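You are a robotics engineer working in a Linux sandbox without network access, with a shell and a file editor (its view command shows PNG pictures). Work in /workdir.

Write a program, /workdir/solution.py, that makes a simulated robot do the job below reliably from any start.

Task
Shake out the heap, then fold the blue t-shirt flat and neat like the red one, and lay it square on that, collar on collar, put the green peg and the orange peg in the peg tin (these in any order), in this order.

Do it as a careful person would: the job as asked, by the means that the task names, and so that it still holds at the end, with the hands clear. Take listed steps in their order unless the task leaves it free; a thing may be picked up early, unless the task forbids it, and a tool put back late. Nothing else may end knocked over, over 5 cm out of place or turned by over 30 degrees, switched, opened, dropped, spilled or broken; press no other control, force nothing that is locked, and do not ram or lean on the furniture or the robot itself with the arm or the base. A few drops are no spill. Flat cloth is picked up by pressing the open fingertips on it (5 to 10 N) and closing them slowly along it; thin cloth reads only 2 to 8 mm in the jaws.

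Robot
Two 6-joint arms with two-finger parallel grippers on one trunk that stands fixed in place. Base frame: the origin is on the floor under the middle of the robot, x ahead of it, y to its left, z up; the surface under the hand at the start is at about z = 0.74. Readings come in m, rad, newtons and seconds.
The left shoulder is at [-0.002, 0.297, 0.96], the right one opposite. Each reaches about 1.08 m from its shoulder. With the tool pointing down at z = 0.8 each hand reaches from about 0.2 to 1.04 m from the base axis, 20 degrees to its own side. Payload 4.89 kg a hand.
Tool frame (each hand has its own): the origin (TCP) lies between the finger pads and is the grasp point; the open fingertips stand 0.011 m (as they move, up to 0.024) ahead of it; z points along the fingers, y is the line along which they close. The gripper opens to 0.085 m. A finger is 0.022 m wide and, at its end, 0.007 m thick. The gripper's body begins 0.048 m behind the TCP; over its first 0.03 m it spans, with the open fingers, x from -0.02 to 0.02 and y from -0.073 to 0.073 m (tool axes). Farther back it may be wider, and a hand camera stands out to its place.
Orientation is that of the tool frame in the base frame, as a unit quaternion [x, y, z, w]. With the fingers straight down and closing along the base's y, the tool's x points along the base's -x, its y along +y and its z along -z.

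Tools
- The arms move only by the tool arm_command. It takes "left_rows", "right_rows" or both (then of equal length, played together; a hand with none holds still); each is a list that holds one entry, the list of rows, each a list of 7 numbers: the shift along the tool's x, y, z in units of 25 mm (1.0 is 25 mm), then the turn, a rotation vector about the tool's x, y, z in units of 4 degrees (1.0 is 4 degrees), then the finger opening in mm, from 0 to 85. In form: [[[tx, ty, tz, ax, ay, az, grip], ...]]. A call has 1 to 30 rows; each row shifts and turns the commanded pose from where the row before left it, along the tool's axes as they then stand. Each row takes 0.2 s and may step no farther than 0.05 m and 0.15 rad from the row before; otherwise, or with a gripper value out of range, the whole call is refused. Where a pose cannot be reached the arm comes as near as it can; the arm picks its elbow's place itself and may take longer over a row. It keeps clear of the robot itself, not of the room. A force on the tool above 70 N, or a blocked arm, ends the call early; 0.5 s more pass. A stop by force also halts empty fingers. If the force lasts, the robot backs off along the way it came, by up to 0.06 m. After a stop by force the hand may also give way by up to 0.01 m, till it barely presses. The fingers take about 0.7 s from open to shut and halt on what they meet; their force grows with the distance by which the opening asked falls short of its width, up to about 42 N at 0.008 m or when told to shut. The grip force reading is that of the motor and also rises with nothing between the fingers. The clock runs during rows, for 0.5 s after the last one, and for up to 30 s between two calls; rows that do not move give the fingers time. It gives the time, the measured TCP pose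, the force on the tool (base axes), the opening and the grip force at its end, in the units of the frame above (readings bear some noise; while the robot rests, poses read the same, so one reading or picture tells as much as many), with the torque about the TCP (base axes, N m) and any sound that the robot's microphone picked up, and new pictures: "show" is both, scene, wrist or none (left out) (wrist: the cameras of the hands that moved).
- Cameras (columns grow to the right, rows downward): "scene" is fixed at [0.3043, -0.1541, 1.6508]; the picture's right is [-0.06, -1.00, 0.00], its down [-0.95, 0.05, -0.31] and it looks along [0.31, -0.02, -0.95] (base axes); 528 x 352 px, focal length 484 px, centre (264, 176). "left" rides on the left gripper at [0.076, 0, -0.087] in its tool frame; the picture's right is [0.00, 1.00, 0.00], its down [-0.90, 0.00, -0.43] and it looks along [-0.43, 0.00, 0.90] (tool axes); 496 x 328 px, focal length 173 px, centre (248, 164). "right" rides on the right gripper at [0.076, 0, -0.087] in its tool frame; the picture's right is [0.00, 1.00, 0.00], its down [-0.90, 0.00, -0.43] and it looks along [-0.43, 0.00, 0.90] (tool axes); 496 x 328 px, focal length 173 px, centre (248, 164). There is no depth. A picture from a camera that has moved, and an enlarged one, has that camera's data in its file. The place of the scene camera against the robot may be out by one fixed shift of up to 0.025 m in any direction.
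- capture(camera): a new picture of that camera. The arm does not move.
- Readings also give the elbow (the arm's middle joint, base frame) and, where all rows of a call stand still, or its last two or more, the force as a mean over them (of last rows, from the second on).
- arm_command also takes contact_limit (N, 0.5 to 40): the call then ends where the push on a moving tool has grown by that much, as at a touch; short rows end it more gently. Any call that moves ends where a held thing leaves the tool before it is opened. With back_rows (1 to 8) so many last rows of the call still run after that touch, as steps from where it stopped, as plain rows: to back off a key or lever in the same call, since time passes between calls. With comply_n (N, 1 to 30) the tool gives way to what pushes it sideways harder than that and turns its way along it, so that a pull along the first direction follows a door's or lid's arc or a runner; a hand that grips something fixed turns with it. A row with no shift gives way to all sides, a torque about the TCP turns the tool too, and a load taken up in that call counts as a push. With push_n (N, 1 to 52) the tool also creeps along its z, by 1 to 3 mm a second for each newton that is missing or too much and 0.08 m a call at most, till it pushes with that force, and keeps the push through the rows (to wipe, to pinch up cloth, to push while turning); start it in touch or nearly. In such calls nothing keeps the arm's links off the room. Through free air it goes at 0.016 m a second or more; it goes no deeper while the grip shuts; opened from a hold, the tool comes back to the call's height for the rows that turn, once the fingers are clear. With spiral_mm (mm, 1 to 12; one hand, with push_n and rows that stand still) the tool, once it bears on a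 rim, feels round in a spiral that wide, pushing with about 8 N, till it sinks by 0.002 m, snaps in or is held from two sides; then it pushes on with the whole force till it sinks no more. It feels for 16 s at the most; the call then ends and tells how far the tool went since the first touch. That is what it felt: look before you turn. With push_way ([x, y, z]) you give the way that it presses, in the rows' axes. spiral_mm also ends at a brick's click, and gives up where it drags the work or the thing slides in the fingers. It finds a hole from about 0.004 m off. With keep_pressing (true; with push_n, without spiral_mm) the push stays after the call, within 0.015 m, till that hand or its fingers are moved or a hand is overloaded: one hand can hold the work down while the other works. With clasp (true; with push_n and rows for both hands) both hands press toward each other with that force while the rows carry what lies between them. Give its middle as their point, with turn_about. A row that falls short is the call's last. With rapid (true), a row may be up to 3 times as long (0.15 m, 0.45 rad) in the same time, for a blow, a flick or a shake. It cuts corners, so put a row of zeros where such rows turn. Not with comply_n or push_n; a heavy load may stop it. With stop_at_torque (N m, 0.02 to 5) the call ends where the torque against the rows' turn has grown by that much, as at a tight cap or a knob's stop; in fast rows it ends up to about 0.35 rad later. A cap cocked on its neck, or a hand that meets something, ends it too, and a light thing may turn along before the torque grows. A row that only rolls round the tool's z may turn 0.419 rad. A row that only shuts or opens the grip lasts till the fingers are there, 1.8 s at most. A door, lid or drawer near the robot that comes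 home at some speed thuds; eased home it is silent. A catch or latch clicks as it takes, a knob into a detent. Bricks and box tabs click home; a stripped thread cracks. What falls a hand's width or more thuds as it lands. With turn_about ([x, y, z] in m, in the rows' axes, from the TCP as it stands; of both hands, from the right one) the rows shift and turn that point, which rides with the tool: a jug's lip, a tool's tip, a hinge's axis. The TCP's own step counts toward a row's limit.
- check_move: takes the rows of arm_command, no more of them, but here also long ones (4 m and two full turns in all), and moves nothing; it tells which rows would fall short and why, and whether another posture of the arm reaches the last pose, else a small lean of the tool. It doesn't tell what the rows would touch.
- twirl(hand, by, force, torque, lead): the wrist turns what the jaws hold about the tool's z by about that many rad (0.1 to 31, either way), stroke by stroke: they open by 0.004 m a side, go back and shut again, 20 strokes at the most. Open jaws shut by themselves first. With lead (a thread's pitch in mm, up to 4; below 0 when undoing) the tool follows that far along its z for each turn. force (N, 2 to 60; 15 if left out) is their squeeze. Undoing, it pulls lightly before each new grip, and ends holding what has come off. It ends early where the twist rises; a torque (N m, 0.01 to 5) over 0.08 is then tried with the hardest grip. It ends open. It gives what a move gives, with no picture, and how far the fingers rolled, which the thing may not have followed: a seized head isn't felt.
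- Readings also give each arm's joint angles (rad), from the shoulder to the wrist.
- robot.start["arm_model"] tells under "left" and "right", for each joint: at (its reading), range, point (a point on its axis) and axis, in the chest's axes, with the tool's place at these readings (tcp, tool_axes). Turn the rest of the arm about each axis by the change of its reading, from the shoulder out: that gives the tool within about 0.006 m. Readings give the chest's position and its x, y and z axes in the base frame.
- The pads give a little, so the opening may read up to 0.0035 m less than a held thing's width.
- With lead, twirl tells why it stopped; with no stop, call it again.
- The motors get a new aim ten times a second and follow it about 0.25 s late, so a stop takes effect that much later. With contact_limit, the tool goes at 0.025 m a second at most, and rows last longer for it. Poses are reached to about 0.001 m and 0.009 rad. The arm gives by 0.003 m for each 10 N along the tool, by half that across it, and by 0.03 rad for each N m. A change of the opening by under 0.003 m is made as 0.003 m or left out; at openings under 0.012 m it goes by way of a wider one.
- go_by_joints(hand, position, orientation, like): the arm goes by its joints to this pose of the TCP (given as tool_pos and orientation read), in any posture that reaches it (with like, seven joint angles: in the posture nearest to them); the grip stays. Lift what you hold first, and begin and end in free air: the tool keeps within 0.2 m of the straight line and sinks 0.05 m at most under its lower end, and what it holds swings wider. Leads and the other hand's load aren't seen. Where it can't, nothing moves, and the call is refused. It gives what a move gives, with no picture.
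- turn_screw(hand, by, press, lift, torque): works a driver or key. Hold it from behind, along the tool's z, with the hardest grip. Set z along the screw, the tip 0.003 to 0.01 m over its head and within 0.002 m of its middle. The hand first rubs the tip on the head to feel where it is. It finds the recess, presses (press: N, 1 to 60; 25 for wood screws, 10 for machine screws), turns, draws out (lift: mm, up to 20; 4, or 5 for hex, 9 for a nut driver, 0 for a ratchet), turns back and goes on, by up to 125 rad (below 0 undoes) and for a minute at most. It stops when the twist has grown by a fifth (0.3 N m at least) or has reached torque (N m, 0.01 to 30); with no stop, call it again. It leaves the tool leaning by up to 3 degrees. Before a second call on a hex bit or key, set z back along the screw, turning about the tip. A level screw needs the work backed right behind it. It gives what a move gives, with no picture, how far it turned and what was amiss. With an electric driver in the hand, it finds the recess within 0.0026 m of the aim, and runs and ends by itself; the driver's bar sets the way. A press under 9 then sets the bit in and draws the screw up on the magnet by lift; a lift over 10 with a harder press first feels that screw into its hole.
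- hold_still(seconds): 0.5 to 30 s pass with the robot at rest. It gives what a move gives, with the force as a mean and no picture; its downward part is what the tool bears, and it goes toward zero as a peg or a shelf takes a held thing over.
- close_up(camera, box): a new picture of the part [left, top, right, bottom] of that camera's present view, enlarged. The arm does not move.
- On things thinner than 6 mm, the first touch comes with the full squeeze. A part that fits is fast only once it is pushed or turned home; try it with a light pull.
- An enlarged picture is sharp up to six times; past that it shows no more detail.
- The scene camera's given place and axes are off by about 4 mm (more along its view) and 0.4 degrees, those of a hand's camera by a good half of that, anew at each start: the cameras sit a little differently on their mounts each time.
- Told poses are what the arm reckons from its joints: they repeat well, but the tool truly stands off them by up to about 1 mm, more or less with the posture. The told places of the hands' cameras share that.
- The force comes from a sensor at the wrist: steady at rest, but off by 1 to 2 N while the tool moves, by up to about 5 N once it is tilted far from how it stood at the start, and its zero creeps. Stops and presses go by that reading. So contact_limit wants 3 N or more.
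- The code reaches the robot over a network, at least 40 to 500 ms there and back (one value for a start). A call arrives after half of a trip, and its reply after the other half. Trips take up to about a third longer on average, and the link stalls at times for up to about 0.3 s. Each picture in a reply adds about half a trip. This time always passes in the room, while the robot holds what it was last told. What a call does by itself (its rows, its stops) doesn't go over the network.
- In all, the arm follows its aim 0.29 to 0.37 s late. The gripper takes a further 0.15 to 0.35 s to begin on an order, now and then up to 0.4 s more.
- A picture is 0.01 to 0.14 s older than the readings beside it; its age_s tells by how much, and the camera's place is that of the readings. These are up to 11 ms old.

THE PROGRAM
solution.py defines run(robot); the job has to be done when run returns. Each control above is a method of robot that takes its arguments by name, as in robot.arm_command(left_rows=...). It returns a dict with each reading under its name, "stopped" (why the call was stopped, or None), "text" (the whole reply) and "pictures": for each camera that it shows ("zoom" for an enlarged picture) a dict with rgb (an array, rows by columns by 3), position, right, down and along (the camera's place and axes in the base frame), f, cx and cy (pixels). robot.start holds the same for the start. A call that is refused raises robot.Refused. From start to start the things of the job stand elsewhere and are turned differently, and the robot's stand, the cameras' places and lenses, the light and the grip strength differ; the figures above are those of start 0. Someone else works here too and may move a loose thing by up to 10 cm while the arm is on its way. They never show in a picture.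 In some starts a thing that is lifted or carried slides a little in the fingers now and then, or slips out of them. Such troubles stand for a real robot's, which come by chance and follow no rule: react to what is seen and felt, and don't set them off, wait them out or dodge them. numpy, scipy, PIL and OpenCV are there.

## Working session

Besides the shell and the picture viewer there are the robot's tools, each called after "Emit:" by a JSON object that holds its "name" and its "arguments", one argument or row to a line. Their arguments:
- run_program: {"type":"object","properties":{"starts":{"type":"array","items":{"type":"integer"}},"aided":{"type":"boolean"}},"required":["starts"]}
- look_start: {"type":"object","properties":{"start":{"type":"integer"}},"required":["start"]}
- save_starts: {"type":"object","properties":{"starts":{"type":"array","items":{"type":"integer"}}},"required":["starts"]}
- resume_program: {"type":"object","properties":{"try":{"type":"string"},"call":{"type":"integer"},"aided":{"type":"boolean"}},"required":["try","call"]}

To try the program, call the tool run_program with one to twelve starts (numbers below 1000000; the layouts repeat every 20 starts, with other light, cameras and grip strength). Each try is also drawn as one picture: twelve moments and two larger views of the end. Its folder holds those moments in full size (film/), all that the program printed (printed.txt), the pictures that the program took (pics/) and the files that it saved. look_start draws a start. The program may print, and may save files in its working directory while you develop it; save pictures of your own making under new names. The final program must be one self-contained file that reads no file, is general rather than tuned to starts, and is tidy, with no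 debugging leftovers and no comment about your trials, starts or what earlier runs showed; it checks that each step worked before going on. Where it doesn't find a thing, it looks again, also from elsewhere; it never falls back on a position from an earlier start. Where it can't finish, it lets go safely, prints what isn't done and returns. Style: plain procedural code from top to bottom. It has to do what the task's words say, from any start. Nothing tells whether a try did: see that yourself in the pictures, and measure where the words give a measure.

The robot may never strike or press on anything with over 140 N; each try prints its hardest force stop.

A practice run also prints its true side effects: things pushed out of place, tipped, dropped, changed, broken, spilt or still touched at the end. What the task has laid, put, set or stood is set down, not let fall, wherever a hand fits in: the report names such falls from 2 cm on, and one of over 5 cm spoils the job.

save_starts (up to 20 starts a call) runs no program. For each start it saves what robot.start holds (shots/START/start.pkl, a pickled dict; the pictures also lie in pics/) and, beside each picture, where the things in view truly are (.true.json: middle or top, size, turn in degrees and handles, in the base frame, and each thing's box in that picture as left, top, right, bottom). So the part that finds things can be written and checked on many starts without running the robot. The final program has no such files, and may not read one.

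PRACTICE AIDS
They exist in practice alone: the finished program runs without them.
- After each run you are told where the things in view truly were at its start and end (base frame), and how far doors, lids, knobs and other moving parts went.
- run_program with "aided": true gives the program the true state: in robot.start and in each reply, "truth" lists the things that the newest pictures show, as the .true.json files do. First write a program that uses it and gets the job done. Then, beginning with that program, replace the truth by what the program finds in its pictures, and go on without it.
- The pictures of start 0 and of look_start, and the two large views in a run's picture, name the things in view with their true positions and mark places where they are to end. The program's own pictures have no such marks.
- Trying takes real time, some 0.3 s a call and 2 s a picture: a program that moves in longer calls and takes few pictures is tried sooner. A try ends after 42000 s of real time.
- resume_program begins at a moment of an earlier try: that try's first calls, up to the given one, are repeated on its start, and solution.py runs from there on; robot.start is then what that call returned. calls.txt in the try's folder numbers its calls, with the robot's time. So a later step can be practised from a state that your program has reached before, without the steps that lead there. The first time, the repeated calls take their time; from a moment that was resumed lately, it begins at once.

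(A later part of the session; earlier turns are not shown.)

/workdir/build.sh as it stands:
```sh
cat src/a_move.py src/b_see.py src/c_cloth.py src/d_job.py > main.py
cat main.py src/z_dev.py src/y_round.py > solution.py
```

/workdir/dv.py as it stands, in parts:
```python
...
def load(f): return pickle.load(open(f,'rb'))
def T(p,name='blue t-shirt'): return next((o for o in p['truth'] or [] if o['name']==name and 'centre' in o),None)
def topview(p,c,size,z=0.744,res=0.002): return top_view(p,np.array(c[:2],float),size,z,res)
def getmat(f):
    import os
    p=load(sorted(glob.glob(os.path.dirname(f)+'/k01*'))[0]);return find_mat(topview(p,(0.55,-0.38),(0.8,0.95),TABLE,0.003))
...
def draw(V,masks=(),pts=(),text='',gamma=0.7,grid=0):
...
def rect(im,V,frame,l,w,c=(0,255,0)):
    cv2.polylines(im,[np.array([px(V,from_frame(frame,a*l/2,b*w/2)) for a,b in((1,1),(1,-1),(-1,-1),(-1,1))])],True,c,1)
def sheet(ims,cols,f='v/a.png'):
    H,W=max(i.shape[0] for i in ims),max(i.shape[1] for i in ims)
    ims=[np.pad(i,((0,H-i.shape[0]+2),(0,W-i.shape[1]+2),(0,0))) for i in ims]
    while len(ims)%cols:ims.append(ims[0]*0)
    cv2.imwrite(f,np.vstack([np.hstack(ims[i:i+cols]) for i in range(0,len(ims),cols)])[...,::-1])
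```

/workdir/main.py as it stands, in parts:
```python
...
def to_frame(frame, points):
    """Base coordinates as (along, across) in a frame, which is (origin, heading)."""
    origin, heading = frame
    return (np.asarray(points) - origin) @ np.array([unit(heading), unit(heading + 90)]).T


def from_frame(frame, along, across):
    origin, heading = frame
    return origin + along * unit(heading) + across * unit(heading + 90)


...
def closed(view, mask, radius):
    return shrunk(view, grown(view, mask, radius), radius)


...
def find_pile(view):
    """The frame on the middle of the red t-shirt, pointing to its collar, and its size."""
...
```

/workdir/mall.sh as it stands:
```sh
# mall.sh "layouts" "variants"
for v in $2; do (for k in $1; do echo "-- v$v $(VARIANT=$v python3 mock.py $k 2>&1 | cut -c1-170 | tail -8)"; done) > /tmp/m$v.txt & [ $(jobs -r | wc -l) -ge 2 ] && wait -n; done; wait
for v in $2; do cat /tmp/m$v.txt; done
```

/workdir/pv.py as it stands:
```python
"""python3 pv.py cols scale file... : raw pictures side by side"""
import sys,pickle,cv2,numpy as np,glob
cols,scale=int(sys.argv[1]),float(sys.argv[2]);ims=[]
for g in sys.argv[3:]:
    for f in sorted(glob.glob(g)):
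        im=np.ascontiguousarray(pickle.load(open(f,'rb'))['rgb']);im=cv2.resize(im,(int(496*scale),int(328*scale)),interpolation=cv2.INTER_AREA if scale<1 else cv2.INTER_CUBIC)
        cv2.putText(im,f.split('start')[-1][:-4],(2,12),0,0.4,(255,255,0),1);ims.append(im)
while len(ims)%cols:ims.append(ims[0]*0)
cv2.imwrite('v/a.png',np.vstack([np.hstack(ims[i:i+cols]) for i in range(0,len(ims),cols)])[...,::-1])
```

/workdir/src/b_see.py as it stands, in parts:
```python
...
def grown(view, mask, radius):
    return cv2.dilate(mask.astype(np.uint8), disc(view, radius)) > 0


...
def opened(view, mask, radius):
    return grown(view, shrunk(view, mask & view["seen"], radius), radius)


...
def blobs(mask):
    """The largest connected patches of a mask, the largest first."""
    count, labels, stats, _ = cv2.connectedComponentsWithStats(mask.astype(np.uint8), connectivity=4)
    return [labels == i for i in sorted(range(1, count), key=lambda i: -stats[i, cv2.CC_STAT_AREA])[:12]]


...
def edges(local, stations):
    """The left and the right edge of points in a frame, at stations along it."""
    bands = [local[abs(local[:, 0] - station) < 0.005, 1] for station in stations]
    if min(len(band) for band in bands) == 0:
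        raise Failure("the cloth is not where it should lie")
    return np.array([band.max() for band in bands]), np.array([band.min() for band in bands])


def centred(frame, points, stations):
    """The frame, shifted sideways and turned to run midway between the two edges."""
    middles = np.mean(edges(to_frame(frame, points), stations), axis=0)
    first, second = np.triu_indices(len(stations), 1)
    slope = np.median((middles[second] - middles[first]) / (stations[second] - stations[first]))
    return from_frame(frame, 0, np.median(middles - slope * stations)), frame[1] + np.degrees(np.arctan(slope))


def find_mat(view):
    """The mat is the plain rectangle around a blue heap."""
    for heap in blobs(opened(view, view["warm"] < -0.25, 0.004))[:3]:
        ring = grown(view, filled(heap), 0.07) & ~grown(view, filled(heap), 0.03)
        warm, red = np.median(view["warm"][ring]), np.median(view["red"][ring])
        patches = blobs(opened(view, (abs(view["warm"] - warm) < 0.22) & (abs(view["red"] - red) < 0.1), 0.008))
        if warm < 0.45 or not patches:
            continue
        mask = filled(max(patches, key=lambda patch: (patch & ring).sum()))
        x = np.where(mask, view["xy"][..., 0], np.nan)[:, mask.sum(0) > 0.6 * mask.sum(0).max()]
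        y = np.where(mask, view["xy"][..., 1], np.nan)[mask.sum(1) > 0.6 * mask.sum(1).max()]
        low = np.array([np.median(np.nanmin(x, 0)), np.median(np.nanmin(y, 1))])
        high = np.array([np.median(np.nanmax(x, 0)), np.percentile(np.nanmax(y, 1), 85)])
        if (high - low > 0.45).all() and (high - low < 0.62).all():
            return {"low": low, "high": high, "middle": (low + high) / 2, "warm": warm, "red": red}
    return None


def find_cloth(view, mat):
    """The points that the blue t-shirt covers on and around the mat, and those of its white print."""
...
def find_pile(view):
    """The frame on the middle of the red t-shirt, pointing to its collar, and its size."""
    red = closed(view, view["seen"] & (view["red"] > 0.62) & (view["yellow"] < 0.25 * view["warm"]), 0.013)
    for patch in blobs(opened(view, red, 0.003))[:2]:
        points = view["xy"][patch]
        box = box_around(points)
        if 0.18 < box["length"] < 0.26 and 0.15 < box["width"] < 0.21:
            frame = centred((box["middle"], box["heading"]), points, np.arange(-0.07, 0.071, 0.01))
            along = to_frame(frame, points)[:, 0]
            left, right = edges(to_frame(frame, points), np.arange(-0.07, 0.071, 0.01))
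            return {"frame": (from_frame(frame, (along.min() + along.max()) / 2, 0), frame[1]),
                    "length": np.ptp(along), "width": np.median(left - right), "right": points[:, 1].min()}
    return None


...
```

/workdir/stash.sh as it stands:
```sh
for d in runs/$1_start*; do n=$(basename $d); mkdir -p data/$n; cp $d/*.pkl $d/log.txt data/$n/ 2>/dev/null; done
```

```bash
cd /workdir && cat > t.py <<'E'
exec(open('/workdir/dv.py').read())
ims=[]
for d in sorted(glob.glob('data/009*')):
    M=getmat(d+'/x')
    p=load(glob.glob(d+'/k*_pile.pkl')[0]);r=T(p,'folded red t-shirt');V=topview(p,M['middle']+[-0.1,0.41],(0.36,0.4),0.775,0.0015);R=find_pile(V)
    red = closed(V, V["seen"] & (V["red"] > 0.62) & (V["yellow"] < 0.25 * V["warm"]), 0.013)
    im=draw(V,[red],[],d[-3:]);rect(im,V,(np.array(r['centre'][:2]),r['yaw']+90),0.229,0.189,(0,255,255));ims.append(im)
sheet(ims,4)
E
python3 t.py
```

```text
(no output)
```

View /workdir/v/a.png

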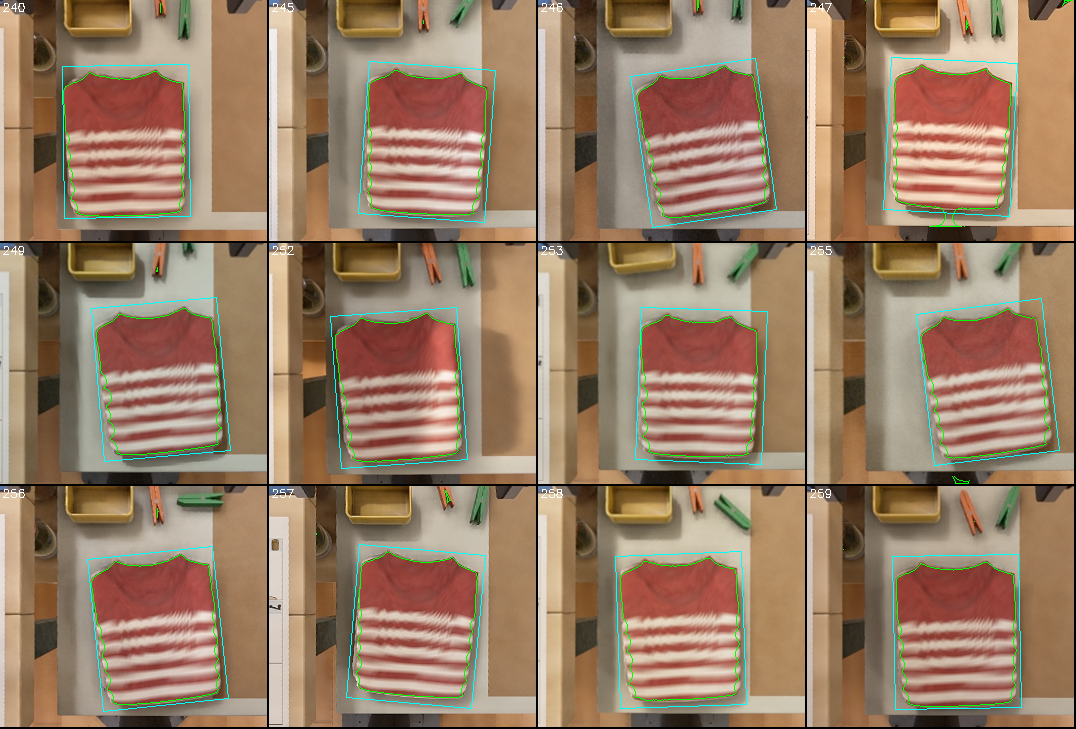

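```bash
cd /workdir && time bash mall.sh "1 10 13 15 16" "0 1 2 4"
```

```text
-- v0 ===== 1
time 217.90000000000023 calls 98
-- v0 ===== 10
time 218.10000000000025 calls 98
-- v0 ===== 13
time 219.70000000000024 calls 98
-- v0 ===== 15
time 219.10000000000025 calls 98
-- v0 ===== 16
time 222.10000000000028 calls 98
-- v1 ===== 1
time 208.2000000000002 calls 92
-- v1 ===== 10
time 208.20000000000022 calls 92
-- v1 ===== 13
time 209.8000000000002 calls 92
-- v1 ===== 15
time 210.0000000000002 calls 92
-- v1 ===== 16
time 212.20000000000024 calls 92
-- v2 ===== 1
time 220.60000000000022 calls 94
-- v2 ===== 10
time 219.80000000000027 calls 94
-- v2 ===== 13
time 222.00000000000023 calls 94
-- v2 ===== 15
time 219.80000000000024 calls 94
-- v2 ===== 16
time 224.80000000000024 calls 94
-- v4 ===== 1
time 221.90000000000023 calls 98
-- v4 ===== 10
time 222.10000000000025 calls 98
-- v4 ===== 13
time 223.70000000000024 calls 98
-- v4 ===== 15
time 223.10000000000025 calls 98
-- v4 ===== 16
time 226.10000000000028 calls 98
real	1m25.380s
user	1m24.860s
sys	0m3.520s
```

```bash
cd /workdir && python3 - <<'E'
s=open('src/b_see.py').read()
s=s.replace("""    for patch in blobs(opened(view, red, 0.003))[:2]:
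        points""","""    red &= grown(view, opened(view, red, 0.02), 0.008)
    for patch in blobs(opened(view, red, 0.003))[:2]:
        points""")
open('src/b_see.py','w').write(s)
E
python3 e.py | grep pile; sh build.sh; bash mall.sh "0 2 3 4 5 8 11 17 19" "1 4" | grep -v '^time' | grep -B1 -v '^--'
```

```text
      pile [-3.  1.] 1.4 0.218 0.174
      pile [-2.  1.] 2.3 0.215 0.171
      pile [ 2. -2.] 1.8 0.216 0.173
      pile [-8. -1.] 0.9 0.223 0.168
      pile [-3.  0.] 1.6 0.214 0.171
      pile [ 0. -2.] 1.5 0.218 0.174
      pile [-0.  4.] 2.0 0.212 0.169
      pile [-1.  1.] 2.1 0.215 0.17
      pile [-0.  1.] 1.5 0.218 0.174
      pile [ 2. -0.] 1.2 0.214 0.17
      pile [ 1. -1.] 1.7 0.211 0.167
      pile [-4. -1.] 1.5 0.215 0.174
```

```bash
cd /workdir && python3 - <<'E'
s=open('src/b_see.py').read()
old=s[s.index("            frame = centred((box[\"middle\"], box[\"heading\"]), points, np.arange(-0.07"):s.index("    return None\n\n\ndef find_peg")]
new='''            stations = np.arange(-0.06, 0.061, 0.01)
            frame = centred((box["middle"], box["heading"]), points, stations)
            local = to_frame(frame, points)
            left, right = edges(local, stations)
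            collar, fold = local[:, 0].max(), np.median(edges(local[:, ::-1], stations)[1])
            return {"frame": (from_frame(frame, (collar + fold) / 2, 0), frame[1]), "length": collar - fold,
                    "width": np.median(left - right), "right": points[:, 1].min()}
'''
s=s.replace(old,new)
open('src/b_see.py','w').write(s)
E
python3 e.py | grep pile; sh build.sh
```

```text
      pile [-3.  1.] 1.2 0.217 0.174
      pile [-1.  1.] 2.4 0.214 0.171
      pile [ 2. -2.] 1.8 0.215 0.173
      pile [-1. -1.] 0.9 0.21 0.168
      pile [-3.  0.] 1.6 0.213 0.171
      pile [ 1. -2.] 1.5 0.217 0.174
      pile [-0.  4.] 2.0 0.212 0.169
      pile [-1.  1.] 2.2 0.214 0.17
      pile [-0.  1.] 1.5 0.218 0.174
      pile [ 3. -1.] 1.4 0.214 0.17
      pile [ 1. -1.] 1.8 0.21 0.167
      pile [-3. -1.] 1.6 0.215 0.174
```

```bash
cd /workdir && rm -f slots/* && sh build.sh && VARIANT=2 python3 mock.py 7
```

```text
===== 7
   !!! call 56 fold_in_half/pinch arms near each other -0.001
   !!! call 57 fold_in_half/pinch arms near each other -0.001
   !!! call 58 fold_in_half arms near each other -0.003
   !!! call 59 fold_in_half/turn_over arms near each other -0.004
   !!! call 60 fold_in_half/release arms near each other 0.013
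time 219.60000000000022 calls 94
```

Emit:
{"name": "run_program", "arguments": {
  "starts": [261,267,270,273,274,275,276,262,263,264,271,277],
  "aided": true
}}

```text
start 261: the program ran to its end; ended at 126 s after 38 calls; force stops 1, the hardest at 70 N; side effects: child tee is still touched; picture: runs/010_start261/film.png
truly, at the start (base frame, m): blue t-shirt middle [0.483, -0.319, 0.773], its own corners (two of the hem, then the upper outer ends) [[0.411, -0.326, 0.741], [0.47, -0.314, 0.741], [0.536, -0.415, 0.741], [0.439, -0.238, 0.741]], the middle of its top edge [0.556, -0.323, 0.742], 19% lying open; green peg middle [0.579, -0.01, 0.748], turned -17.0 degrees; peg tin top [0.555, 0.135, 0.744], turned -90.0 degrees; orange peg middle [0.564, 0.035, 0.748], turned 3.0 degrees; peg tin middle [0.555, 0.135, 0.757], turned -90.0 degrees; coffee tray leaflet middle [0.849, -0.335, 0.873], turned -90.0 degrees; blue rag middle [0.617, 0.342, 0.841], its own corners [[0.73, 0.253, 0.841], [0.708, 0.449, 0.841], [0.511, 0.428, 0.841], [0.533, 0.232, 0.841]], 100% lying open; folded red t-shirt middle [0.35, 0.056, 0.771], turned -91.0 degrees; folded cream t-shirt middle [0.36, 0.058, 0.75], turned -94.0 degrees; wicker basket middle [0.768, 0.052, 0.77], turned -105.0 degrees; bean jug middle [0.804, 0.328, 0.896], turned -70.0 degrees; spice mill leaflet middle [0.37, 0.425, 0.84], turned -90.0 degrees
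truly, at the end (base frame, m): blue t-shirt middle [0.472, -0.309, 0.751], its own corners (two of the hem, then the upper outer ends) [[0.381, -0.105, 0.745], [0.58, -0.276, 0.756], [0.353, -0.505, 0.772], [0.631, -0.187, 0.741]], the middle of its top edge [0.522, -0.374, 0.747], 44% lying open; green peg middle [0.579, -0.01, 0.748], turned -17.0 degrees; peg tin top [0.555, 0.135, 0.744], turned -90.0 degrees; orange peg middle [0.564, 0.035, 0.748], turned 3.0 degrees; coffee tray leaflet middle [0.849, -0.335, 0.873], turned -90.0 degrees; enamel cup middle [0.511, -0.71, 0.775], turned 160.0 degrees; walnut tray middle [0.415, -0.765, 0.749], turned -90.0 degrees; drip filter middle [0.52, -0.713, 0.823], turned -90.0 degrees; wicker basket middle [0.768, 0.052, 0.77], turned -105.0 degrees; peg tin middle [0.555, 0.135, 0.757], turned -90.0 degrees; folded red t-shirt middle [0.35, 0.056, 0.771], turned -91.0 degrees; folded cream t-shirt middle [0.36, 0.058, 0.75], turned -94.0 degrees
crashed

start 267: the program ran to its end; ended at 12 s after 8 calls; force stops 0; side effects: none; picture: runs/010_start267/film.png
truly, at the start (base frame, m): blue t-shirt middle [0.533, -0.369, 0.773], its own corners (two of the hem, then the upper outer ends) [[0.461, -0.376, 0.741], [0.521, -0.363, 0.741], [0.586, -0.464, 0.741], [0.49, -0.288, 0.741]], the middle of its top edge [0.606, -0.373, 0.742], 19% lying open; green peg middle [0.612, -0.057, 0.748], turned 3.0 degrees; peg tin top [0.605, 0.085, 0.744], turned -90.0 degrees; orange peg middle [0.612, -0.004, 0.748], turned 11.0 degrees; peg tin middle [0.605, 0.085, 0.757], turned -90.0 degrees; blue rag middle [0.667, 0.292, 0.841], its own corners [[0.78, 0.203, 0.841], [0.758, 0.399,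 0.841], [0.561, 0.378, 0.841], [0.583, 0.182, 0.841]], 100% lying open; folded red t-shirt middle [0.412, 0.018, 0.771], turned -93.0 degrees; folded cream t-shirt middle [0.422, 0.017, 0.75], turned -96.0 degrees; spice mill leaflet middle [0.42, 0.375, 0.84], turned -90.0 degrees; bean jug middle [0.854, 0.278, 0.896], turned -70.0 degrees; wicker basket middle [0.803, -0.005, 0.77], turned -103.0 degrees; filter lid middle [0.57, -0.763, 0.855], turned -90.0 degrees; drip filter middle [0.57, -0.763, 0.823], turned -90.0 degrees
truly, at the end (base frame, m): blue t-shirt middle [0.533, -0.369, 0.773], its own corners (two of the hem, then the upper outer ends) [[0.461, -0.376, 0.741], [0.521, -0.363, 0.741], [0.586, -0.464, 0.741], [0.49, -0.288, 0.741]], the middle of its top edge [0.606, -0.373, 0.742], 19% lying open; green peg middle [0.612, -0.057, 0.748], turned 3.0 degrees; peg tin top [0.605, 0.085, 0.744], turned -90.0 degrees; orange peg middle [0.612, -0.004, 0.748], turned 11.0 degrees; folded red t-shirt middle [0.412, 0.018, 0.771], turned -93.0 degrees; peg tin middle [0.605, 0.085, 0.757], turned -90.0 degrees; folded cream t-shirt middle [0.422, 0.017, 0.75], turned -96.0 degrees; blue rag middle [0.667, 0.292, 0.841], its own corners [[0.78, 0.203, 0.841], [0.758, 0.399, 0.841], [0.561, 0.378, 0.841], [0.583, 0.182, 0.841]], 100% lying open; wicker basket middle [0.803, -0.005, 0.77], turned -103.0 degrees; spice mill leaflet middle [0.42, 0.375, 0.84], turned -90.0 degrees; bean jug middle [0.854, 0.278, 0.896], turned -70.0 degrees
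crashed

start 270: the program ran to its end; ended at 283 s after 91 calls; force stops 0; side effects: none; picture: runs/010_start270/film.png
truly, at the start (base frame, m): blue t-shirt middle [0.483, -0.269, 0.773], its own corners (two of the hem, then the upper outer ends) [[0.411, -0.276, 0.741], [0.47, -0.264, 0.741], [0.536, -0.365, 0.741], [0.439, -0.188, 0.741]], the middle of its top edge [0.556, -0.273, 0.742], 19% lying open; green peg middle [0.545, 0.051, 0.748], turned -10.0 degrees; peg tin top [0.555, 0.185, 0.744], turned -90.0 degrees; orange peg middle [0.555, 0.097, 0.748], turned 8.0 degrees; coffee tray leaflet middle [0.849, -0.285, 0.873], turned -90.0 degrees; blue rag middle [0.617, 0.392, 0.841], its own corners [[0.73, 0.303, 0.841], [0.708, 0.499, 0.841], [0.511, 0.478, 0.841], [0.533, 0.282, 0.841]], 100% lying open; peg tin middle [0.555, 0.185, 0.757], turned -90.0 degrees; bean jug middle [0.804, 0.378, 0.896], turned -70.0 degrees; wicker basket middle [0.727, 0.118, 0.77], turned -86.0 degrees; filter lid middle [0.52, -0.663, 0.855], turned -90.0 degrees; drip filter middle [0.52, -0.663, 0.823], turned -90.0 degrees; folded red t-shirt middle [0.351, 0.117, 0.771], turned -87.0 degrees; enamel cup middle [0.511, -0.66, 0.775], turned 160.0 degrees; folded cream t-shirt middle [0.361, 0.123, 0.75], turned -90.0 degrees; checked napkin middle [0.736, -0.723, 0.76], its own corners [[0.742, -0.6, 0.753], [0.733, -0.705, 0.74], [0.694, -0.838, 0.741], [0.784, -0.707, 0.756]], 24% lying open; carton leaflet middle [1.056, -0.335, 0.873], turned 90.0 degrees
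truly, at the end (base frame, m): blue t-shirt middle [0.325, 0.134, 0.795], its own corners (two of the hem, then the upper outer ends) [[0.4, 0.188, 0.792], [0.395, 0.103, 0.793], [0.312, 0.075, 0.805], [0.405, 0.134, 0.783]], the middle of its top edge [0.448, 0.114, 0.783], 31% lying open; green peg middle [0.565, 0.182, 0.752], turned 89.0 degrees; peg tin top [0.558, 0.185, 0.744], turned -90.0 degrees; orange peg middle [0.547, 0.182, 0.752], turned 91.0 degrees; blue rag middle [0.617, 0.392, 0.841], its own corners [[0.73, 0.303, 0.841], [0.708, 0.499, 0.841], [0.511, 0.478, 0.841], [0.533, 0.282, 0.841]], 100% lying open; wicker basket middle [0.727, 0.118, 0.77], turned -86.0 degrees; peg tin middle [0.558, 0.185, 0.757], turned -90.0 degrees; spice mill leaflet middle [0.37, 0.475, 0.84], turned -90.0 degrees; bean jug middle [0.804, 0.378, 0.896], turned -70.0 degrees; folded red t-shirt middle [0.351, 0.117, 0.771], turned -87.0 degrees; folded cream t-shirt middle [0.361, 0.123, 0.75], turned -90.0 degrees; dry crust middle [0.796, 0.684, 0.855], turned -58.0 degrees; crust dish middle [0.82, 0.7, 0.852], turned 90.0 degrees

start 273: the program ran to its end; ended at 295 s after 98 calls; force stops 0; side effects: none; picture: runs/010_start273/film.png
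truly, at the start (base frame, m): blue t-shirt middle [0.483, -0.419, 0.773], its own corners (two of the hem, then the upper outer ends) [[0.411, -0.426, 0.741], [0.471, -0.413, 0.741], [0.536, -0.514, 0.741], [0.44, -0.338, 0.741]], the middle of its top edge [0.556, -0.423, 0.742], 19% lying open; green peg middle [0.555, -0.133, 0.748], turned -38.0 degrees; peg tin top [0.57, 0.033, 0.744], turned -84.0 degrees; orange peg middle [0.554, -0.055, 0.748], turned 2.0 degrees; blue rag middle [0.617, 0.242, 0.841], its own corners [[0.73, 0.153, 0.841], [0.708, 0.349, 0.841], [0.511, 0.328, 0.841], [0.533, 0.132, 0.841]], 100% lying open; peg tin middle [0.57, 0.033, 0.757], turned -84.0 degrees; bean jug middle [0.804, 0.228, 0.896], turned -70.0 degrees; wicker basket middle [0.74, -0.026, 0.77], turned -92.0 degrees; coffee tray leaflet middle [0.849, -0.435, 0.873], turned -90.0 degrees; folded red t-shirt middle [0.355, -0.054, 0.771], turned -92.0 degrees; filter lid middle [0.52, -0.813, 0.855], turned -90.0 degrees; folded cream t-shirt middle [0.365, -0.053, 0.75], turned -95.0 degrees; drip filter middle [0.52, -0.813, 0.823], turned -90.0 degrees; spice mill leaflet middle [0.37, 0.325, 0.84], turned -90.0 degrees; enamel cup middle [0.511, -0.809, 0.775], turned 160.0 degrees
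truly, at the end (base frame, m): blue t-shirt middle [0.321, -0.058, 0.793], its own corners (two of the hem, then the upper outer ends) [[0.481, -0.062, 0.787], [0.47, -0.072, 0.8], [0.263, -0.033, 0.787], [0.261, -0.025, 0.791]], the middle of its top edge [0.36, -0.077, 0.783], 31% lying open; green peg middle [0.585, 0.032, 0.752], turned 101.0 degrees; peg tin top [0.57, 0.033, 0.744], turned -83.0 degrees; orange peg middle [0.56, 0.032, 0.752], turned 96.0 degrees; peg tin middle [0.57, 0.033, 0.757], turned -83.0 degrees; wicker basket middle [0.74, -0.026, 0.77], turned -92.0 degrees; blue rag middle [0.617, 0.242, 0.841], its own corners [[0.73, 0.153, 0.841], [0.708, 0.349, 0.841], [0.511, 0.328, 0.841], [0.533, 0.132, 0.841]], 100% lying open; spice mill leaflet middle [0.37, 0.325, 0.84], turned -90.0 degrees; bean jug middle [0.804, 0.228, 0.896], turned -70.0 degrees; folded red t-shirt middle [0.355, -0.054, 0.771], turned -92.0 degrees; crust dish middle [0.82, 0.55, 0.852], turned 90.0 degrees; folded cream t-shirt middle [0.365, -0.053, 0.75], turned -95.0 degrees

start 274: the program ran to its end; ended at 325 s after 106 calls; force stops 0; side effects: none; picture: runs/010_start274/film.png
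truly, at the start (base frame, m): blue t-shirt middle [0.533, -0.419, 0.773], its own corners (two of the hem, then the upper outer ends) [[0.461, -0.426, 0.741], [0.521, -0.413, 0.741], [0.586, -0.514, 0.741], [0.49, -0.338, 0.741]], the middle of its top edge [0.606, -0.423, 0.742], 19% lying open; green peg middle [0.605, -0.105, 0.748], turned -6.0 degrees; peg tin top [0.605, 0.035, 0.744], turned -90.0 degrees; orange peg middle [0.608, -0.057, 0.748], turned 2.0 degrees; blue rag middle [0.667, 0.242, 0.841], its own corners [[0.78, 0.153, 0.841], [0.758, 0.349, 0.841], [0.561, 0.328, 0.841], [0.583, 0.132, 0.841]], 100% lying open; peg tin middle [0.605, 0.035, 0.757], turned -90.0 degrees; folded red t-shirt middle [0.414, -0.01, 0.771], turned -89.0 degrees; folded cream t-shirt middle [0.424, -0.006, 0.75], turned -92.0 degrees; spice mill leaflet middle [0.42, 0.325, 0.84], turned -90.0 degrees; bean jug middle [0.854, 0.228, 0.896], turned -70.0 degrees; wicker basket middle [0.768, -0.043, 0.77], turned -93.0 degrees; filter lid middle [0.57, -0.813, 0.855], turned -90.0 degrees; drip filter middle [0.57, -0.813, 0.823], turned -90.0 degrees
truly, at the end (base frame, m): blue t-shirt middle [0.389, -0.012, 0.795], its own corners (two of the hem, then the upper outer ends) [[0.459, 0.023, 0.789], [0.454, -0.07, 0.793], [0.428, 0.005, 0.795], [0.455, -0.031, 0.793]], the middle of its top edge [0.507, -0.012, 0.783], 31% lying open; green peg middle [0.619, 0.033, 0.752], turned 95.0 degrees; peg tin top [0.607, 0.035, 0.744], turned -90.0 degrees; orange peg middle [0.594, 0.034, 0.752], turned 84.0 degrees; wicker basket middle [0.768, -0.043, 0.77], turned -93.0 degrees; peg tin middle [0.607, 0.035, 0.757], turned -90.0 degrees; blue rag middle [0.667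, 0.242, 0.841], its own corners [[0.78, 0.153, 0.841], [0.758, 0.349, 0.841], [0.561, 0.328, 0.841], [0.583, 0.132, 0.841]], 100% lying open; spice mill leaflet middle [0.42, 0.325, 0.84], turned -90.0 degrees; folded red t-shirt middle [0.414, -0.01, 0.771], turned -89.0 degrees; bean jug middle [0.854, 0.228, 0.896], turned -70.0 degrees; folded cream t-shirt middle [0.424, -0.006, 0.75], turned -92.0 degrees; crust dish middle [0.87, 0.55, 0.852], turned 90.0 degrees

start 275: the program ran to its end; ended at 191 s after 59 calls; force stops 0; side effects: child tee is still touched; picture: runs/010_start275/film.png
truly, at the start (base frame, m): blue t-shirt middle [0.483, -0.369, 0.773], its own corners (two of the hem, then the upper outer ends) [[0.411, -0.376, 0.741], [0.471, -0.363, 0.741], [0.536, -0.464, 0.741], [0.44, -0.288, 0.741]], the middle of its top edge [0.556, -0.373, 0.742], 19% lying open; green peg middle [0.565, -0.077, 0.748], turned -31.0 degrees; peg tin top [0.555, 0.085, 0.744], turned -90.0 degrees; orange peg middle [0.559, 0.004, 0.748], turned 9.0 degrees; peg tin middle [0.555, 0.085, 0.757], turned -90.0 degrees; blue rag middle [0.617, 0.292, 0.841], its own corners [[0.73, 0.203, 0.841], [0.708, 0.399, 0.841], [0.511, 0.378, 0.841], [0.533, 0.182, 0.841]], 100% lying open; folded red t-shirt middle [0.359, -0.035, 0.771], turned -83.0 degrees; wicker basket middle [0.769, 0.003, 0.77], turned -78.0 degrees; bean jug middle [0.804, 0.278, 0.896], turned -70.0 degrees; folded cream t-shirt middle [0.371, -0.025, 0.75], turned -85.0 degrees; spice mill leaflet middle [0.37, 0.375, 0.84], turned -90.0 degrees; filter lid middle [0.52, -0.763, 0.855], turned -90.0 degrees
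truly, at the end (base frame, m): blue t-shirt middle [0.424, -0.393, 0.748], its own corners (two of the hem, then the upper outer ends) [[0.617, -0.39, 0.761], [0.615, -0.41, 0.757], [0.347, -0.367, 0.759], [0.333, -0.432, 0.752]], the middle of its top edge [0.241, -0.396, 0.742], 46% lying open; green peg middle [0.565, -0.077, 0.748], turned -31.0 degrees; peg tin top [0.555, 0.085, 0.744], turned -90.0 degrees; orange peg middle [0.559, 0.004, 0.748], turned 9.0 degrees; folded red t-shirt middle [0.359, -0.035, 0.771], turned -83.0 degrees; folded cream t-shirt middle [0.371, -0.025, 0.75], turned -85.0 degrees; walnut tray middle [0.415, -0.815, 0.749], turned -90.0 degrees; peg tin middle [0.555, 0.085, 0.757], turned -90.0 degrees; coffee tray leaflet middle [0.849, -0.385, 0.873], turned -90.0 degrees
crashed

start 276: the program ran to its end; ended at 231 s after 63 calls; force stops 0; side effects: child tee is still touched; picture: runs/010_start276/film.png
truly, at the start (base frame, m): blue t-shirt middle [0.483, -0.369, 0.773], its own corners (two of the hem, then the upper outer ends) [[0.411, -0.376, 0.741], [0.471, -0.363, 0.741], [0.536, -0.464, 0.741], [0.44, -0.288, 0.741]], the middle of its top edge [0.556, -0.373, 0.742], 19% lying open; green peg middle [0.56, -0.072, 0.748], turned 91.0 degrees; peg tin top [0.555, 0.085, 0.744], turned -90.0 degrees; orange peg middle [0.558, -0.001, 0.748], turned 9.0 degrees; filter lid middle [0.52, -0.763, 0.855], turned -90.0 degrees; peg tin middle [0.555, 0.085, 0.757], turned -90.0 degrees; blue rag middle [0.617, 0.292, 0.841], its own corners [[0.73, 0.203, 0.841], [0.708, 0.399, 0.841], [0.511, 0.378, 0.841], [0.533, 0.182, 0.841]], 100% lying open; drip filter middle [0.52, -0.763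, 0.823], turned -90.0 degrees; wicker basket middle [0.724, 0.022, 0.77], turned -95.0 degrees; enamel cup middle [0.511, -0.759, 0.775], turned 160.0 degrees; bean jug middle [0.804, 0.278, 0.896], turned -70.0 degrees; folded red t-shirt middle [0.356, -0.001, 0.771], turned -84.0 degrees; folded cream t-shirt middle [0.368, 0.007, 0.75], turned -87.0 degrees; coffee tray leaflet middle [0.849, -0.385, 0.873], turned -90.0 degrees; spice mill leaflet middle [0.37, 0.375, 0.84], turned -90.0 degrees; walnut tray middle [0.415, -0.815, 0.749], turned -90.0 degrees
truly, at the end (base frame, m): blue t-shirt middle [0.456, -0.391, 0.75], its own corners (two of the hem, then the upper outer ends) [[0.64, -0.338, 0.752], [0.658, -0.446, 0.766], [0.392, -0.465, 0.764], [0.372, -0.391, 0.776]], the middle of its top edge [0.286, -0.42, 0.771], 49% lying open; green peg middle [0.56, -0.072, 0.748], turned 91.0 degrees; peg tin top [0.555, 0.085, 0.744], turned -90.0 degrees; orange peg middle [0.558, -0.001, 0.748], turned 9.0 degrees; folded red t-shirt middle [0.356, -0.001, 0.771], turned -84.0 degrees; enamel cup middle [0.511, -0.759, 0.775], turned 160.0 degrees; folded cream t-shirt middle [0.368, 0.007, 0.75], turned -87.0 degrees; drip filter middle [0.52, -0.763, 0.823], turned -90.0 degrees; walnut tray middle [0.415, -0.815, 0.749], turned -90.0 degrees
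crashed

start 262: the program ran to its end; ended at 338 s after 108 calls; force stops 0; side effects: none; picture: runs/010_start262/film.png
truly, at the start (base frame, m): blue t-shirt middle [0.527, -0.431, 0.773], its own corners (two of the hem, then the upper outer ends) [[0.599, -0.424, 0.741], [0.54, -0.436, 0.741], [0.475, -0.335, 0.741], [0.571, -0.511, 0.741]], the middle of its top edge [0.454, -0.427, 0.742], 19% lying open; green peg middle [0.605, -0.105, 0.748], turned -6.0 degrees; peg tin top [0.605, 0.035, 0.744], turned -90.0 degrees; orange peg middle [0.605, -0.053, 0.748], turned 8.0 degrees; filter lid middle [0.57, -0.813, 0.855], turned -90.0 degrees; peg tin middle [0.605, 0.035, 0.757], turned -90.0 degrees; folded red t-shirt middle [0.413, -0.013, 0.771], turned -90.0 degrees; drip filter middle [0.57, -0.813, 0.823], turned -90.0 degrees; folded cream t-shirt middle [0.423, -0.01, 0.75], turned -93.0 degrees; blue rag middle [0.667, 0.242, 0.841], its own corners [[0.78, 0.153, 0.841], [0.758, 0.349, 0.841], [0.561, 0.328, 0.841], [0.583, 0.132, 0.841]], 100% lying open; enamel cup middle [0.561, -0.809, 0.775], turned 160.0 degrees; coffee tray leaflet middle [0.899, -0.435, 0.873], turned -90.0 degrees; wicker basket middle [0.778, -0.05, 0.77], turned -100.0 degrees; bean jug middle [0.854, 0.228, 0.896], turned -70.0 degrees; spice mill leaflet middle [0.42, 0.325, 0.84], turned -90.0 degrees; walnut tray middle [0.465, -0.865, 0.749], turned -90.0 degrees
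truly, at the end (base frame, m): blue t-shirt middle [0.39, -0.018, 0.795], its own corners (two of the hem, then the upper outer ends) [[0.454, 0.015, 0.798], [0.447, -0.021, 0.802], [0.425, -0.05, 0.8], [0.413, -0.023, 0.791]], the middle of its top edge [0.506, -0.019, 0.783], 29% lying open; green peg middle [0.611, 0.036, 0.752], turned 88.0 degrees; peg tin top [0.605, 0.035, 0.744], turned -90.0 degrees; orange peg middle [0.59, 0.034, 0.752], turned 84.0 degrees; wicker basket middle [0.778, -0.05, 0.77], turned -100.0 degrees; peg tin middle [0.605, 0.035, 0.757], turned -90.0 degrees; blue rag middle [0.667, 0.242, 0.841], its own corners [[0.78, 0.153, 0.841], [0.758, 0.349, 0.841], [0.561, 0.328, 0.841], [0.583, 0.132, 0.841]], 100% lying open; spice mill leaflet middle [0.42, 0.325, 0.84], turned -90.0 degrees; folded red t-shirt middle [0.413, -0.013, 0.771], turned -90.0 degrees; bean jug middle [0.854, 0.228, 0.896], turned -70.0 degrees; folded cream t-shirt middle [0.423, -0.01, 0.75], turned -93.0 degrees; crust dish middle [0.87, 0.55, 0.852], turned 90.0 degrees; dry crust middle [0.89, 0.537, 0.855], turned 61.0 degrees

start 263: the program ran to its end; ended at 259 s after 71 calls; force stops 0; side effects: child tee is still touched; picture: runs/010_start263/film.png
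truly, at the start (base frame, m): blue t-shirt middle [0.477, -0.331, 0.773], its own corners (two of the hem, then the upper outer ends) [[0.549, -0.324, 0.741], [0.49, -0.336, 0.741], [0.424, -0.235, 0.741], [0.521, -0.412, 0.741]], the middle of its top edge [0.404, -0.327, 0.742], 19% lying open; green peg middle [0.57, 0.001, 0.748], turned 0.0 degrees; peg tin top [0.555, 0.135, 0.744], turned -90.0 degrees; orange peg middle [0.555, 0.047, 0.748], turned 8.0 degrees; peg tin middle [0.555, 0.135, 0.757], turned -90.0 degrees; wicker basket middle [0.764, 0.033, 0.77], turned -95.0 degrees; blue rag middle [0.617, 0.342, 0.841], its own corners [[0.73, 0.253, 0.841], [0.708, 0.449, 0.841], [0.511, 0.428, 0.841], [0.533, 0.232, 0.841]], 100% lying open; bean jug middle [0.804, 0.328, 0.896], turned -70.0 degrees; folded red t-shirt middle [0.363, 0.067, 0.771], turned -89.0 degrees; folded cream t-shirt middle [0.373, 0.07, 0.75], turned -92.0 degrees; filter lid middle [0.52, -0.713, 0.855], turned -90.0 degrees; drip filter middle [0.52, -0.713, 0.823], turned -90.0 degrees; coffee tray leaflet middle [0.849, -0.335, 0.873], turned -90.0 degrees
truly, at the end (base frame, m): blue t-shirt middle [0.491, -0.29, 0.906], its own corners (two of the hem, then the upper outer ends) [[0.646, -0.349, 1.07], [0.371, -0.233, 1.076], [0.294, -0.231, 0.789], [0.649, -0.331, 0.791]], the middle of its top edge [0.473, -0.321, 0.742], 17% lying open; green peg middle [0.57, 0.001, 0.748], turned 0.0 degrees; peg tin top [0.555, 0.135, 0.744], turned -90.0 degrees; orange peg middle [0.555, 0.047, 0.748], turned 8.0 degrees; coffee tray leaflet middle [0.849, -0.335, 0.873], turned -90.0 degrees; folded red t-shirt middle [0.363, 0.067, 0.771], turned -89.0 degrees
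crashed

start 264: the program ran to its end; ended at 360 s after 101 calls; force stops 0; side effects: none; picture: runs/010_start264/film.png
truly, at the start (base frame, m): blue t-shirt middle [0.577, -0.381, 0.773], its own corners (two of the hem, then the upper outer ends) [[0.649, -0.374, 0.741], [0.59, -0.386, 0.741], [0.525, -0.285, 0.741], [0.621, -0.461, 0.741]], the middle of its top edge [0.504, -0.377, 0.742], 19% lying open; green peg middle [0.664, -0.085, 0.748], turned 9.0 degrees; peg tin top [0.655, 0.085, 0.744], turned -90.0 degrees; orange peg middle [0.656, -0.033, 0.748], turned 11.0 degrees; folded red t-shirt middle [0.461, 0.009, 0.771], turned -89.0 degrees; folded cream t-shirt middle [0.471, 0.013, 0.75], turned -91.0 degrees; peg tin middle [0.655, 0.085, 0.757], turned -90.0 degrees; blue rag middle [0.717, 0.292, 0.841], its own corners [[0.83, 0.203, 0.841], [0.808, 0.399, 0.841], [0.611, 0.378, 0.841], [0.633, 0.182, 0.841]], 100% lying open; spice mill leaflet middle [0.47, 0.375, 0.84], turned -90.0 degrees; wicker basket middle [0.866, 0.005, 0.77], turned -85.0 degrees; bean jug middle [0.904, 0.278, 0.896], turned -70.0 degrees
truly, at the end (base frame, m): blue t-shirt middle [0.609, -0.359, 0.749], its own corners (two of the hem, then the upper outer ends) [[0.501, -0.328, 0.762], [0.704, -0.142, 0.756], [0.452, -0.234, 0.741], [0.717, -0.566, 0.746]], the middle of its top edge [0.517, -0.475, 0.741], 54% lying open; green peg middle [0.664, -0.085, 0.748], turned 9.0 degrees; peg tin top [0.655, 0.085, 0.744], turned -90.0 degrees; orange peg middle [0.656, -0.033, 0.748], turned 11.0 degrees; drip filter middle [0.62, -0.763, 0.823], turned -90.0 degrees; enamel cup middle [0.611, -0.759, 0.775], turned 160.0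 degrees; wicker basket middle [0.866, 0.005, 0.77], turned -85.0 degrees; peg tin middle [0.655, 0.085, 0.757], turned -90.0 degrees; checked napkin middle [0.837, -0.822, 0.76], its own corners [[0.842, -0.7, 0.753], [0.833, -0.805, 0.74], [0.795, -0.937, 0.741], [0.884, -0.807, 0.756]], 24% lying open; folded red t-shirt middle [0.461, 0.009, 0.771], turned -89.0 degrees; coffee tray leaflet middle [0.949, -0.385, 0.873], turned -90.0 degrees; folded cream t-shirt middle [0.471, 0.013, 0.75], turned -91.0 degrees; walnut tray middle [0.515, -0.815, 0.749], turned -90.0 degrees; blue rag middle [0.717, 0.292, 0.841], its own corners [[0.83, 0.203, 0.841], [0.808, 0.399, 0.841], [0.611, 0.378, 0.841], [0.633, 0.182, 0.841]], 100% lying open
crashed

start 271: the program ran to its end; ended at 293 s after 82 calls; force stops 0; side effects: child tee is still touched; picture: runs/010_start271/film.png
truly, at the start (base frame, m): blue t-shirt middle [0.477, -0.331, 0.773], its own corners (two of the hem, then the upper outer ends) [[0.549, -0.324, 0.741], [0.49, -0.336, 0.741], [0.425, -0.235, 0.741], [0.521, -0.411, 0.741]], the middle of its top edge [0.404, -0.327, 0.742], 19% lying open; green peg middle [0.562, -0.013, 0.748], turned -17.0 degrees; peg tin top [0.555, 0.135, 0.744], turned -90.0 degrees; orange peg middle [0.566, 0.045, 0.748], turned 21.0 degrees; peg tin middle [0.555, 0.135, 0.757], turned -90.0 degrees; blue rag middle [0.617, 0.342, 0.841], its own corners [[0.73, 0.253, 0.841], [0.708, 0.449, 0.841], [0.511, 0.428, 0.841], [0.533, 0.232, 0.841]], 100% lying open; folded red t-shirt middle [0.357, 0.083, 0.771], turned -87.0 degrees; folded cream t-shirt middle [0.369, 0.088, 0.75], turned -89.0 degrees; coffee tray leaflet middle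 [0.849, -0.335, 0.873], turned -90.0 degrees; wicker basket middle [0.756, 0.04, 0.77], turned -97.0 degrees; bean jug middle [0.804, 0.328, 0.896], turned -70.0 degrees; spice mill leaflet middle [0.37, 0.425, 0.84], turned -90.0 degrees; filter lid middle [0.52, -0.713, 0.855], turned -90.0 degrees
truly, at the end (base frame, m): blue t-shirt middle [0.5, -0.283, 0.898], its own corners (two of the hem, then the upper outer ends) [[0.638, -0.337, 1.065], [0.354, -0.225, 1.061], [0.345, -0.178, 0.766], [0.671, -0.327, 0.801]], the middle of its top edge [0.481, -0.319, 0.742], 17% lying open; green peg middle [0.562, -0.013, 0.748], turned -17.0 degrees; peg tin top [0.555, 0.135, 0.744], turned -90.0 degrees; orange peg middle [0.566, 0.045, 0.748], turned 21.0 degrees; coffee tray leaflet middle [0.849, -0.335, 0.873], turned -90.0 degrees; folded red t-shirt middle [0.357, 0.083, 0.771], turned -87.0 degrees
crashed

start 277: the program ran to its end; ended at 405 s after 112 calls; force stops 0; side effects: none; picture: runs/010_start277/film.png
truly, at the start (base frame, m): blue t-shirt middle [0.577, -0.481, 0.773], its own corners (two of the hem, then the upper outer ends) [[0.649, -0.474, 0.741], [0.59, -0.486, 0.741], [0.525, -0.385, 0.741], [0.621, -0.561, 0.741]], the middle of its top edge [0.504, -0.477, 0.742], 19% lying open; green peg middle [0.663, -0.177, 0.748], turned -12.0 degrees; peg tin top [0.655, -0.015, 0.744], turned -90.0 degrees; orange peg middle [0.686, -0.116, 0.748], turned 17.0 degrees; folded red t-shirt middle [0.462, -0.071, 0.771], turned -95.0 degrees; blue rag middle [0.717, 0.192, 0.841], its own corners [[0.83, 0.103, 0.841], [0.808, 0.299, 0.841], [0.611, 0.278, 0.841], [0.633, 0.082, 0.841]], 100% lying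 open; peg tin middle [0.655, -0.015, 0.757], turned -90.0 degrees; folded cream t-shirt middle [0.472, -0.073, 0.75], turned -98.0 degrees; spice mill leaflet middle [0.47, 0.275, 0.84], turned -90.0 degrees; bean jug middle [0.904, 0.178, 0.896], turned -70.0 degrees; filter lid middle [0.62, -0.863, 0.855], turned -90.0 degrees; wicker basket middle [0.851, -0.086, 0.77], turned -90.0 degrees; coffee tray leaflet middle [0.949, -0.485, 0.873], turned -90.0 degrees
truly, at the end (base frame, m): blue t-shirt middle [0.617, -0.465, 0.751], its own corners (two of the hem, then the upper outer ends) [[0.499, -0.411, 0.758], [0.711, -0.248, 0.761], [0.421, -0.381, 0.744], [0.685, -0.646, 0.743]], the middle of its top edge [0.553, -0.608, 0.742], 52% lying open; green peg middle [0.663, -0.177, 0.748], turned -12.0 degrees; peg tin top [0.655, -0.015, 0.744], turned -90.0 degrees; orange peg middle [0.686, -0.116, 0.748], turned 17.0 degrees; drip filter middle [0.62, -0.863, 0.823], turned -90.0 degrees; enamel cup middle [0.611, -0.859, 0.775], turned 160.0 degrees; wicker basket middle [0.851, -0.086, 0.77], turned -90.0 degrees; peg tin middle [0.655, -0.015, 0.757], turned -90.0 degrees; checked napkin middle [0.837, -0.922, 0.76], its own corners [[0.842, -0.8, 0.753], [0.833, -0.905, 0.74], [0.795, -1.037, 0.741], [0.884, -0.907, 0.756]], 24% lying open; coffee tray leaflet middle [0.949, -0.485, 0.873], turned -90.0 degrees; folded red t-shirt middle [0.462, -0.071, 0.771], turned -95.0 degrees; folded cream t-shirt middle [0.472, -0.073, 0.75], turned -98.0 degrees; walnut tray middle [0.515, -0.915, 0.749], turned -90.0 degrees; blue rag middle [0.717, 0.192, 0.841], its own corners [[0.83, 0.103, 0.841], [0.808, 0.299, 0.841], [0.611, 0.278, 0.841], [0.633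, 0.082, 0.841]], 100% lying open
crashed
```

```bash
cd /workdir && sh stash.sh 010 && for d in data/010_*; do echo "== $d $(head -1 $d/log.txt | cut -c1-150)"; ls $d | grep pkl | sed 's/k[0-9]*_//;s/.pkl//' | tr '\n' ' '; echo; grep -A30 Traceback $d/log.txt | tail -1; done
```

```text
== data/010_start261 -1 {'relay': 1, 'sleeve': 'W', 'order': 'sh', 'brush': 0, 'shoulder': 0.145, 'inset': 0.02, 'over': 0.025, 'end': 0.012, 'swing': (1, -1, 1, -1, 0, 0,
mat look half scene lay1 scene lay1 scene lay1 

== data/010_start262 1 {'relay': 1, 'sleeve': 'W', 'order': 'hs', 'brush': 0, 'shoulder': 0.13, 'inset': 0.02, 'over': 0.025, 'end': 0.012, 'swing': ()}
mat look half scene lay1 hem hem shoulders corner sleeve corner sleeve pile half oend end look look peg look peg 
== data/010_start263 1 {'relay': 1, 'sleeve': 'N', 'order': 'sh', 'brush': 0, 'shoulder': 0.145, 'inset': 0.02, 'over': 0.025, 'end': 0.012, 'swing': ()}
mat look half scene lay1 hem hem scene lay1 scene lay1 hem hem 

== data/010_start264 1 {'relay': 1, 'sleeve': 'U', 'order': 'sh', 'brush': 0, 'shoulder': 0.145, 'inset': 0.02, 'over': 0.025, 'end': 0.012, 'swing': ()}
mat look half scene lay1 hem scene lay1 hem scene lay1 hem scene lay1 hem scene lay1 scene 

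== data/010_start267 -1 {'relay': 1, 'sleeve': 'V', 'order': 'sh', 'brush': 0, 'shoulder': 0.145, 'inset': 0.02, 'over': 0.025, 'end': 0.012, 'swing': ()}
mat look look look 

== data/010_start270 -1 {'relay': 1, 'sleeve': 'N', 'order': 'hs', 'brush': 0.035, 'shoulder': 0.145, 'inset': 0.02, 'over': 0.025, 'end': 0.012, 'swing': (1, -1, 1, -1, 0
mat look half scene lay1 hem corner sleeve corner sleeve pile half oend end look look peg look peg 
== data/010_start271 1 {'relay': 0, 'sleeve': 'N', 'order': 'sh', 'brush': 0.035, 'shoulder': 0.145, 'inset': 0.02, 'over': 0.025, 'end': 0.012, 'swing': ()}
mat look half lay1 hem lay1 lay1 lay1 hem hem lay1 hem 

== data/010_start273 -1 {'relay': 1, 'sleeve': 'U', 'order': 'sh', 'brush': 0.035, 'shoulder': 0.145, 'inset': 0.02, 'over': 0.025, 'end': 0.012, 'swing': ()}
mat look half scene lay1 hem lifted sleeve corner sleeve corner pile half oend end look look peg look peg 
== data/010_start274 -1 {'relay': 1, 'sleeve': 'W', 'order': 'sh', 'brush': 0.035, 'shoulder': 0.16, 'inset': 0.02, 'over': 0.025, 'end': 0.012, 'swing': ()}
mat look half scene lay1 hem shoulders sleeve corner sleeve corner pile half oend end look look look peg look look look peg 
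== data/010_start275 -1 {'relay': 1, 'sleeve': 'V', 'order': 'hs', 'brush': 0.035, 'shoulder': 0.145, 'inset': 0.02, 'over': 0.025, 'end': 0.012, 'swing': (1, -1, 1, -1, 0
mat look half scene lay1 hem corner sleeve corner sleeve pile half 

== data/010_start276 -1 {'relay': 1, 'sleeve': 'U', 'order': 'sh', 'brush': 0, 'shoulder': 0.145, 'inset': 0.02, 'over': 0.025, 'end': 0.012, 'swing': (1, -1, 1, -1, 0, 0,
mat look half scene lay1 hem lifted sleeve corner corner sleeve corner 

== data/010_start277 1 {'relay': 1, 'sleeve': 'V', 'order': 'sh', 'brush': 0, 'shoulder': 0.145, 'inset': 0.02, 'over': 0.025, 'end': 0.012, 'swing': (1, -1, 1, -1, 0, 0, 
mat look half scene lay1 hem scene lay1 hem scene lay1 scene lay1 scene lay1 scene lay1 scene lay1 scene 
```

```bash
cd /workdir && for d in data/010_*; do echo "== $d $(grep -E 'Failure|Error' $d/log.txt | tail -1 | cut -c1-200)"; grep -E 'scene says|scene fails' $d/log.txt | tr '\n' ' '; echo; done; cut -c1-200 data/010_start267/log.txt | head -20; python3 pv.py 2 1 'data/010_start267/k0[12]*.pkl'
```

```text
== data/010_start261 <run_path>.Failure: a move was stopped: stopped in row 9 (right hand): the force on the tool passed its limit at 70 N (the readings are from after the stop); the commanded pose is now the measured one
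    scene says True     scene says True     scene says True 
== data/010_start262 
    scene says True 
== data/010_start263 <run_path>.Failure: a move was stopped: stopped in row 16 (left hand): the arm was blocked (arm near the other arm); the commanded pose is now the measured one
    scene says True     scene says True     scene says False 
== data/010_start264 <run_path>.Failure: the t-shirt would not lie flat
    scene says True     scene says True     scene says True     scene says False     scene says True     scene says False 
== data/010_start267 <run_path>.Failure: the heap on its mat is not to be seen

== data/010_start270 
    scene says True 
== data/010_start271 <run_path>.Failure: a move was stopped: stopped in row 16 (left hand): the arm was blocked (arm near the other arm); the commanded pose is now the measured one

== data/010_start273 
    scene says True 
== data/010_start274 
    scene says False 
== data/010_start275 <run_path>.Failure: the folded t-shirt could not be gripped
    scene says False 
== data/010_start276 <run_path>.Failure: a move was stopped: stopped in row 5 (left hand): the arm was blocked (arm near the other arm); the commanded pose is now the measured one
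    scene says False 
== data/010_start277 <run_path>.Failure: the t-shirt would not lie flat
    scene says True     scene says True     scene says True     scene says True     scene says True     scene says True     scene says True     scene says True 
-1 {'relay': 1, 'sleeve': 'V', 'order': 'sh', 'brush': 0, 'shoulder': 0.145, 'inset': 0.02, 'over': 0.025, 'end': 0.012, 'swing': ()}
1 look t=1.9 l:[0.52 0.13 1.02] F[0 0 0] o=36.0 r:[ 0.575 -0.37   1.187] F[ 0  0 -1] o=85.3  
    seen mat top 0.85 open 0.19
     find_mat -> None
3 look t=3.8 l:[0.52 0.13 1.02] F[-1  0  0] o=36.0 r:[ 0.576 -0.37   1.218] F[-1  0 -1] o=85.3  
    seen look top 0.85 open 0.19
     find_mat -> None
5 look t=7.1 l:[0.521 0.229 1.019] F[ 0 -1  1] o=36.0 r:[ 0.575 -0.269  1.217] F[ 0  0 -1] o=85.3  
    seen look top 0.85 open 0.19
     find_mat -> None
7 look t=10.8 l:[0.519 0.031 1.021] F[-1  0  0] o=36.0 r:[ 0.576 -0.47   1.218] F[0 0 0] o=85.3  
    seen look top 0.85 open 0.19
     find_mat -> None
Traceback (most recent call last):
  File "solution.py", line 950, in run
    try: _run(robot)
         ~~~~^^^^^^^
  File "solution.py", line 862, in run
    mat = search(find_mat, (0.52, -0.37), (0.8, 0.92), TABLE, 0.57, 0.003, "the heap on its mat")
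  File "solution.py", line 812, in search
```

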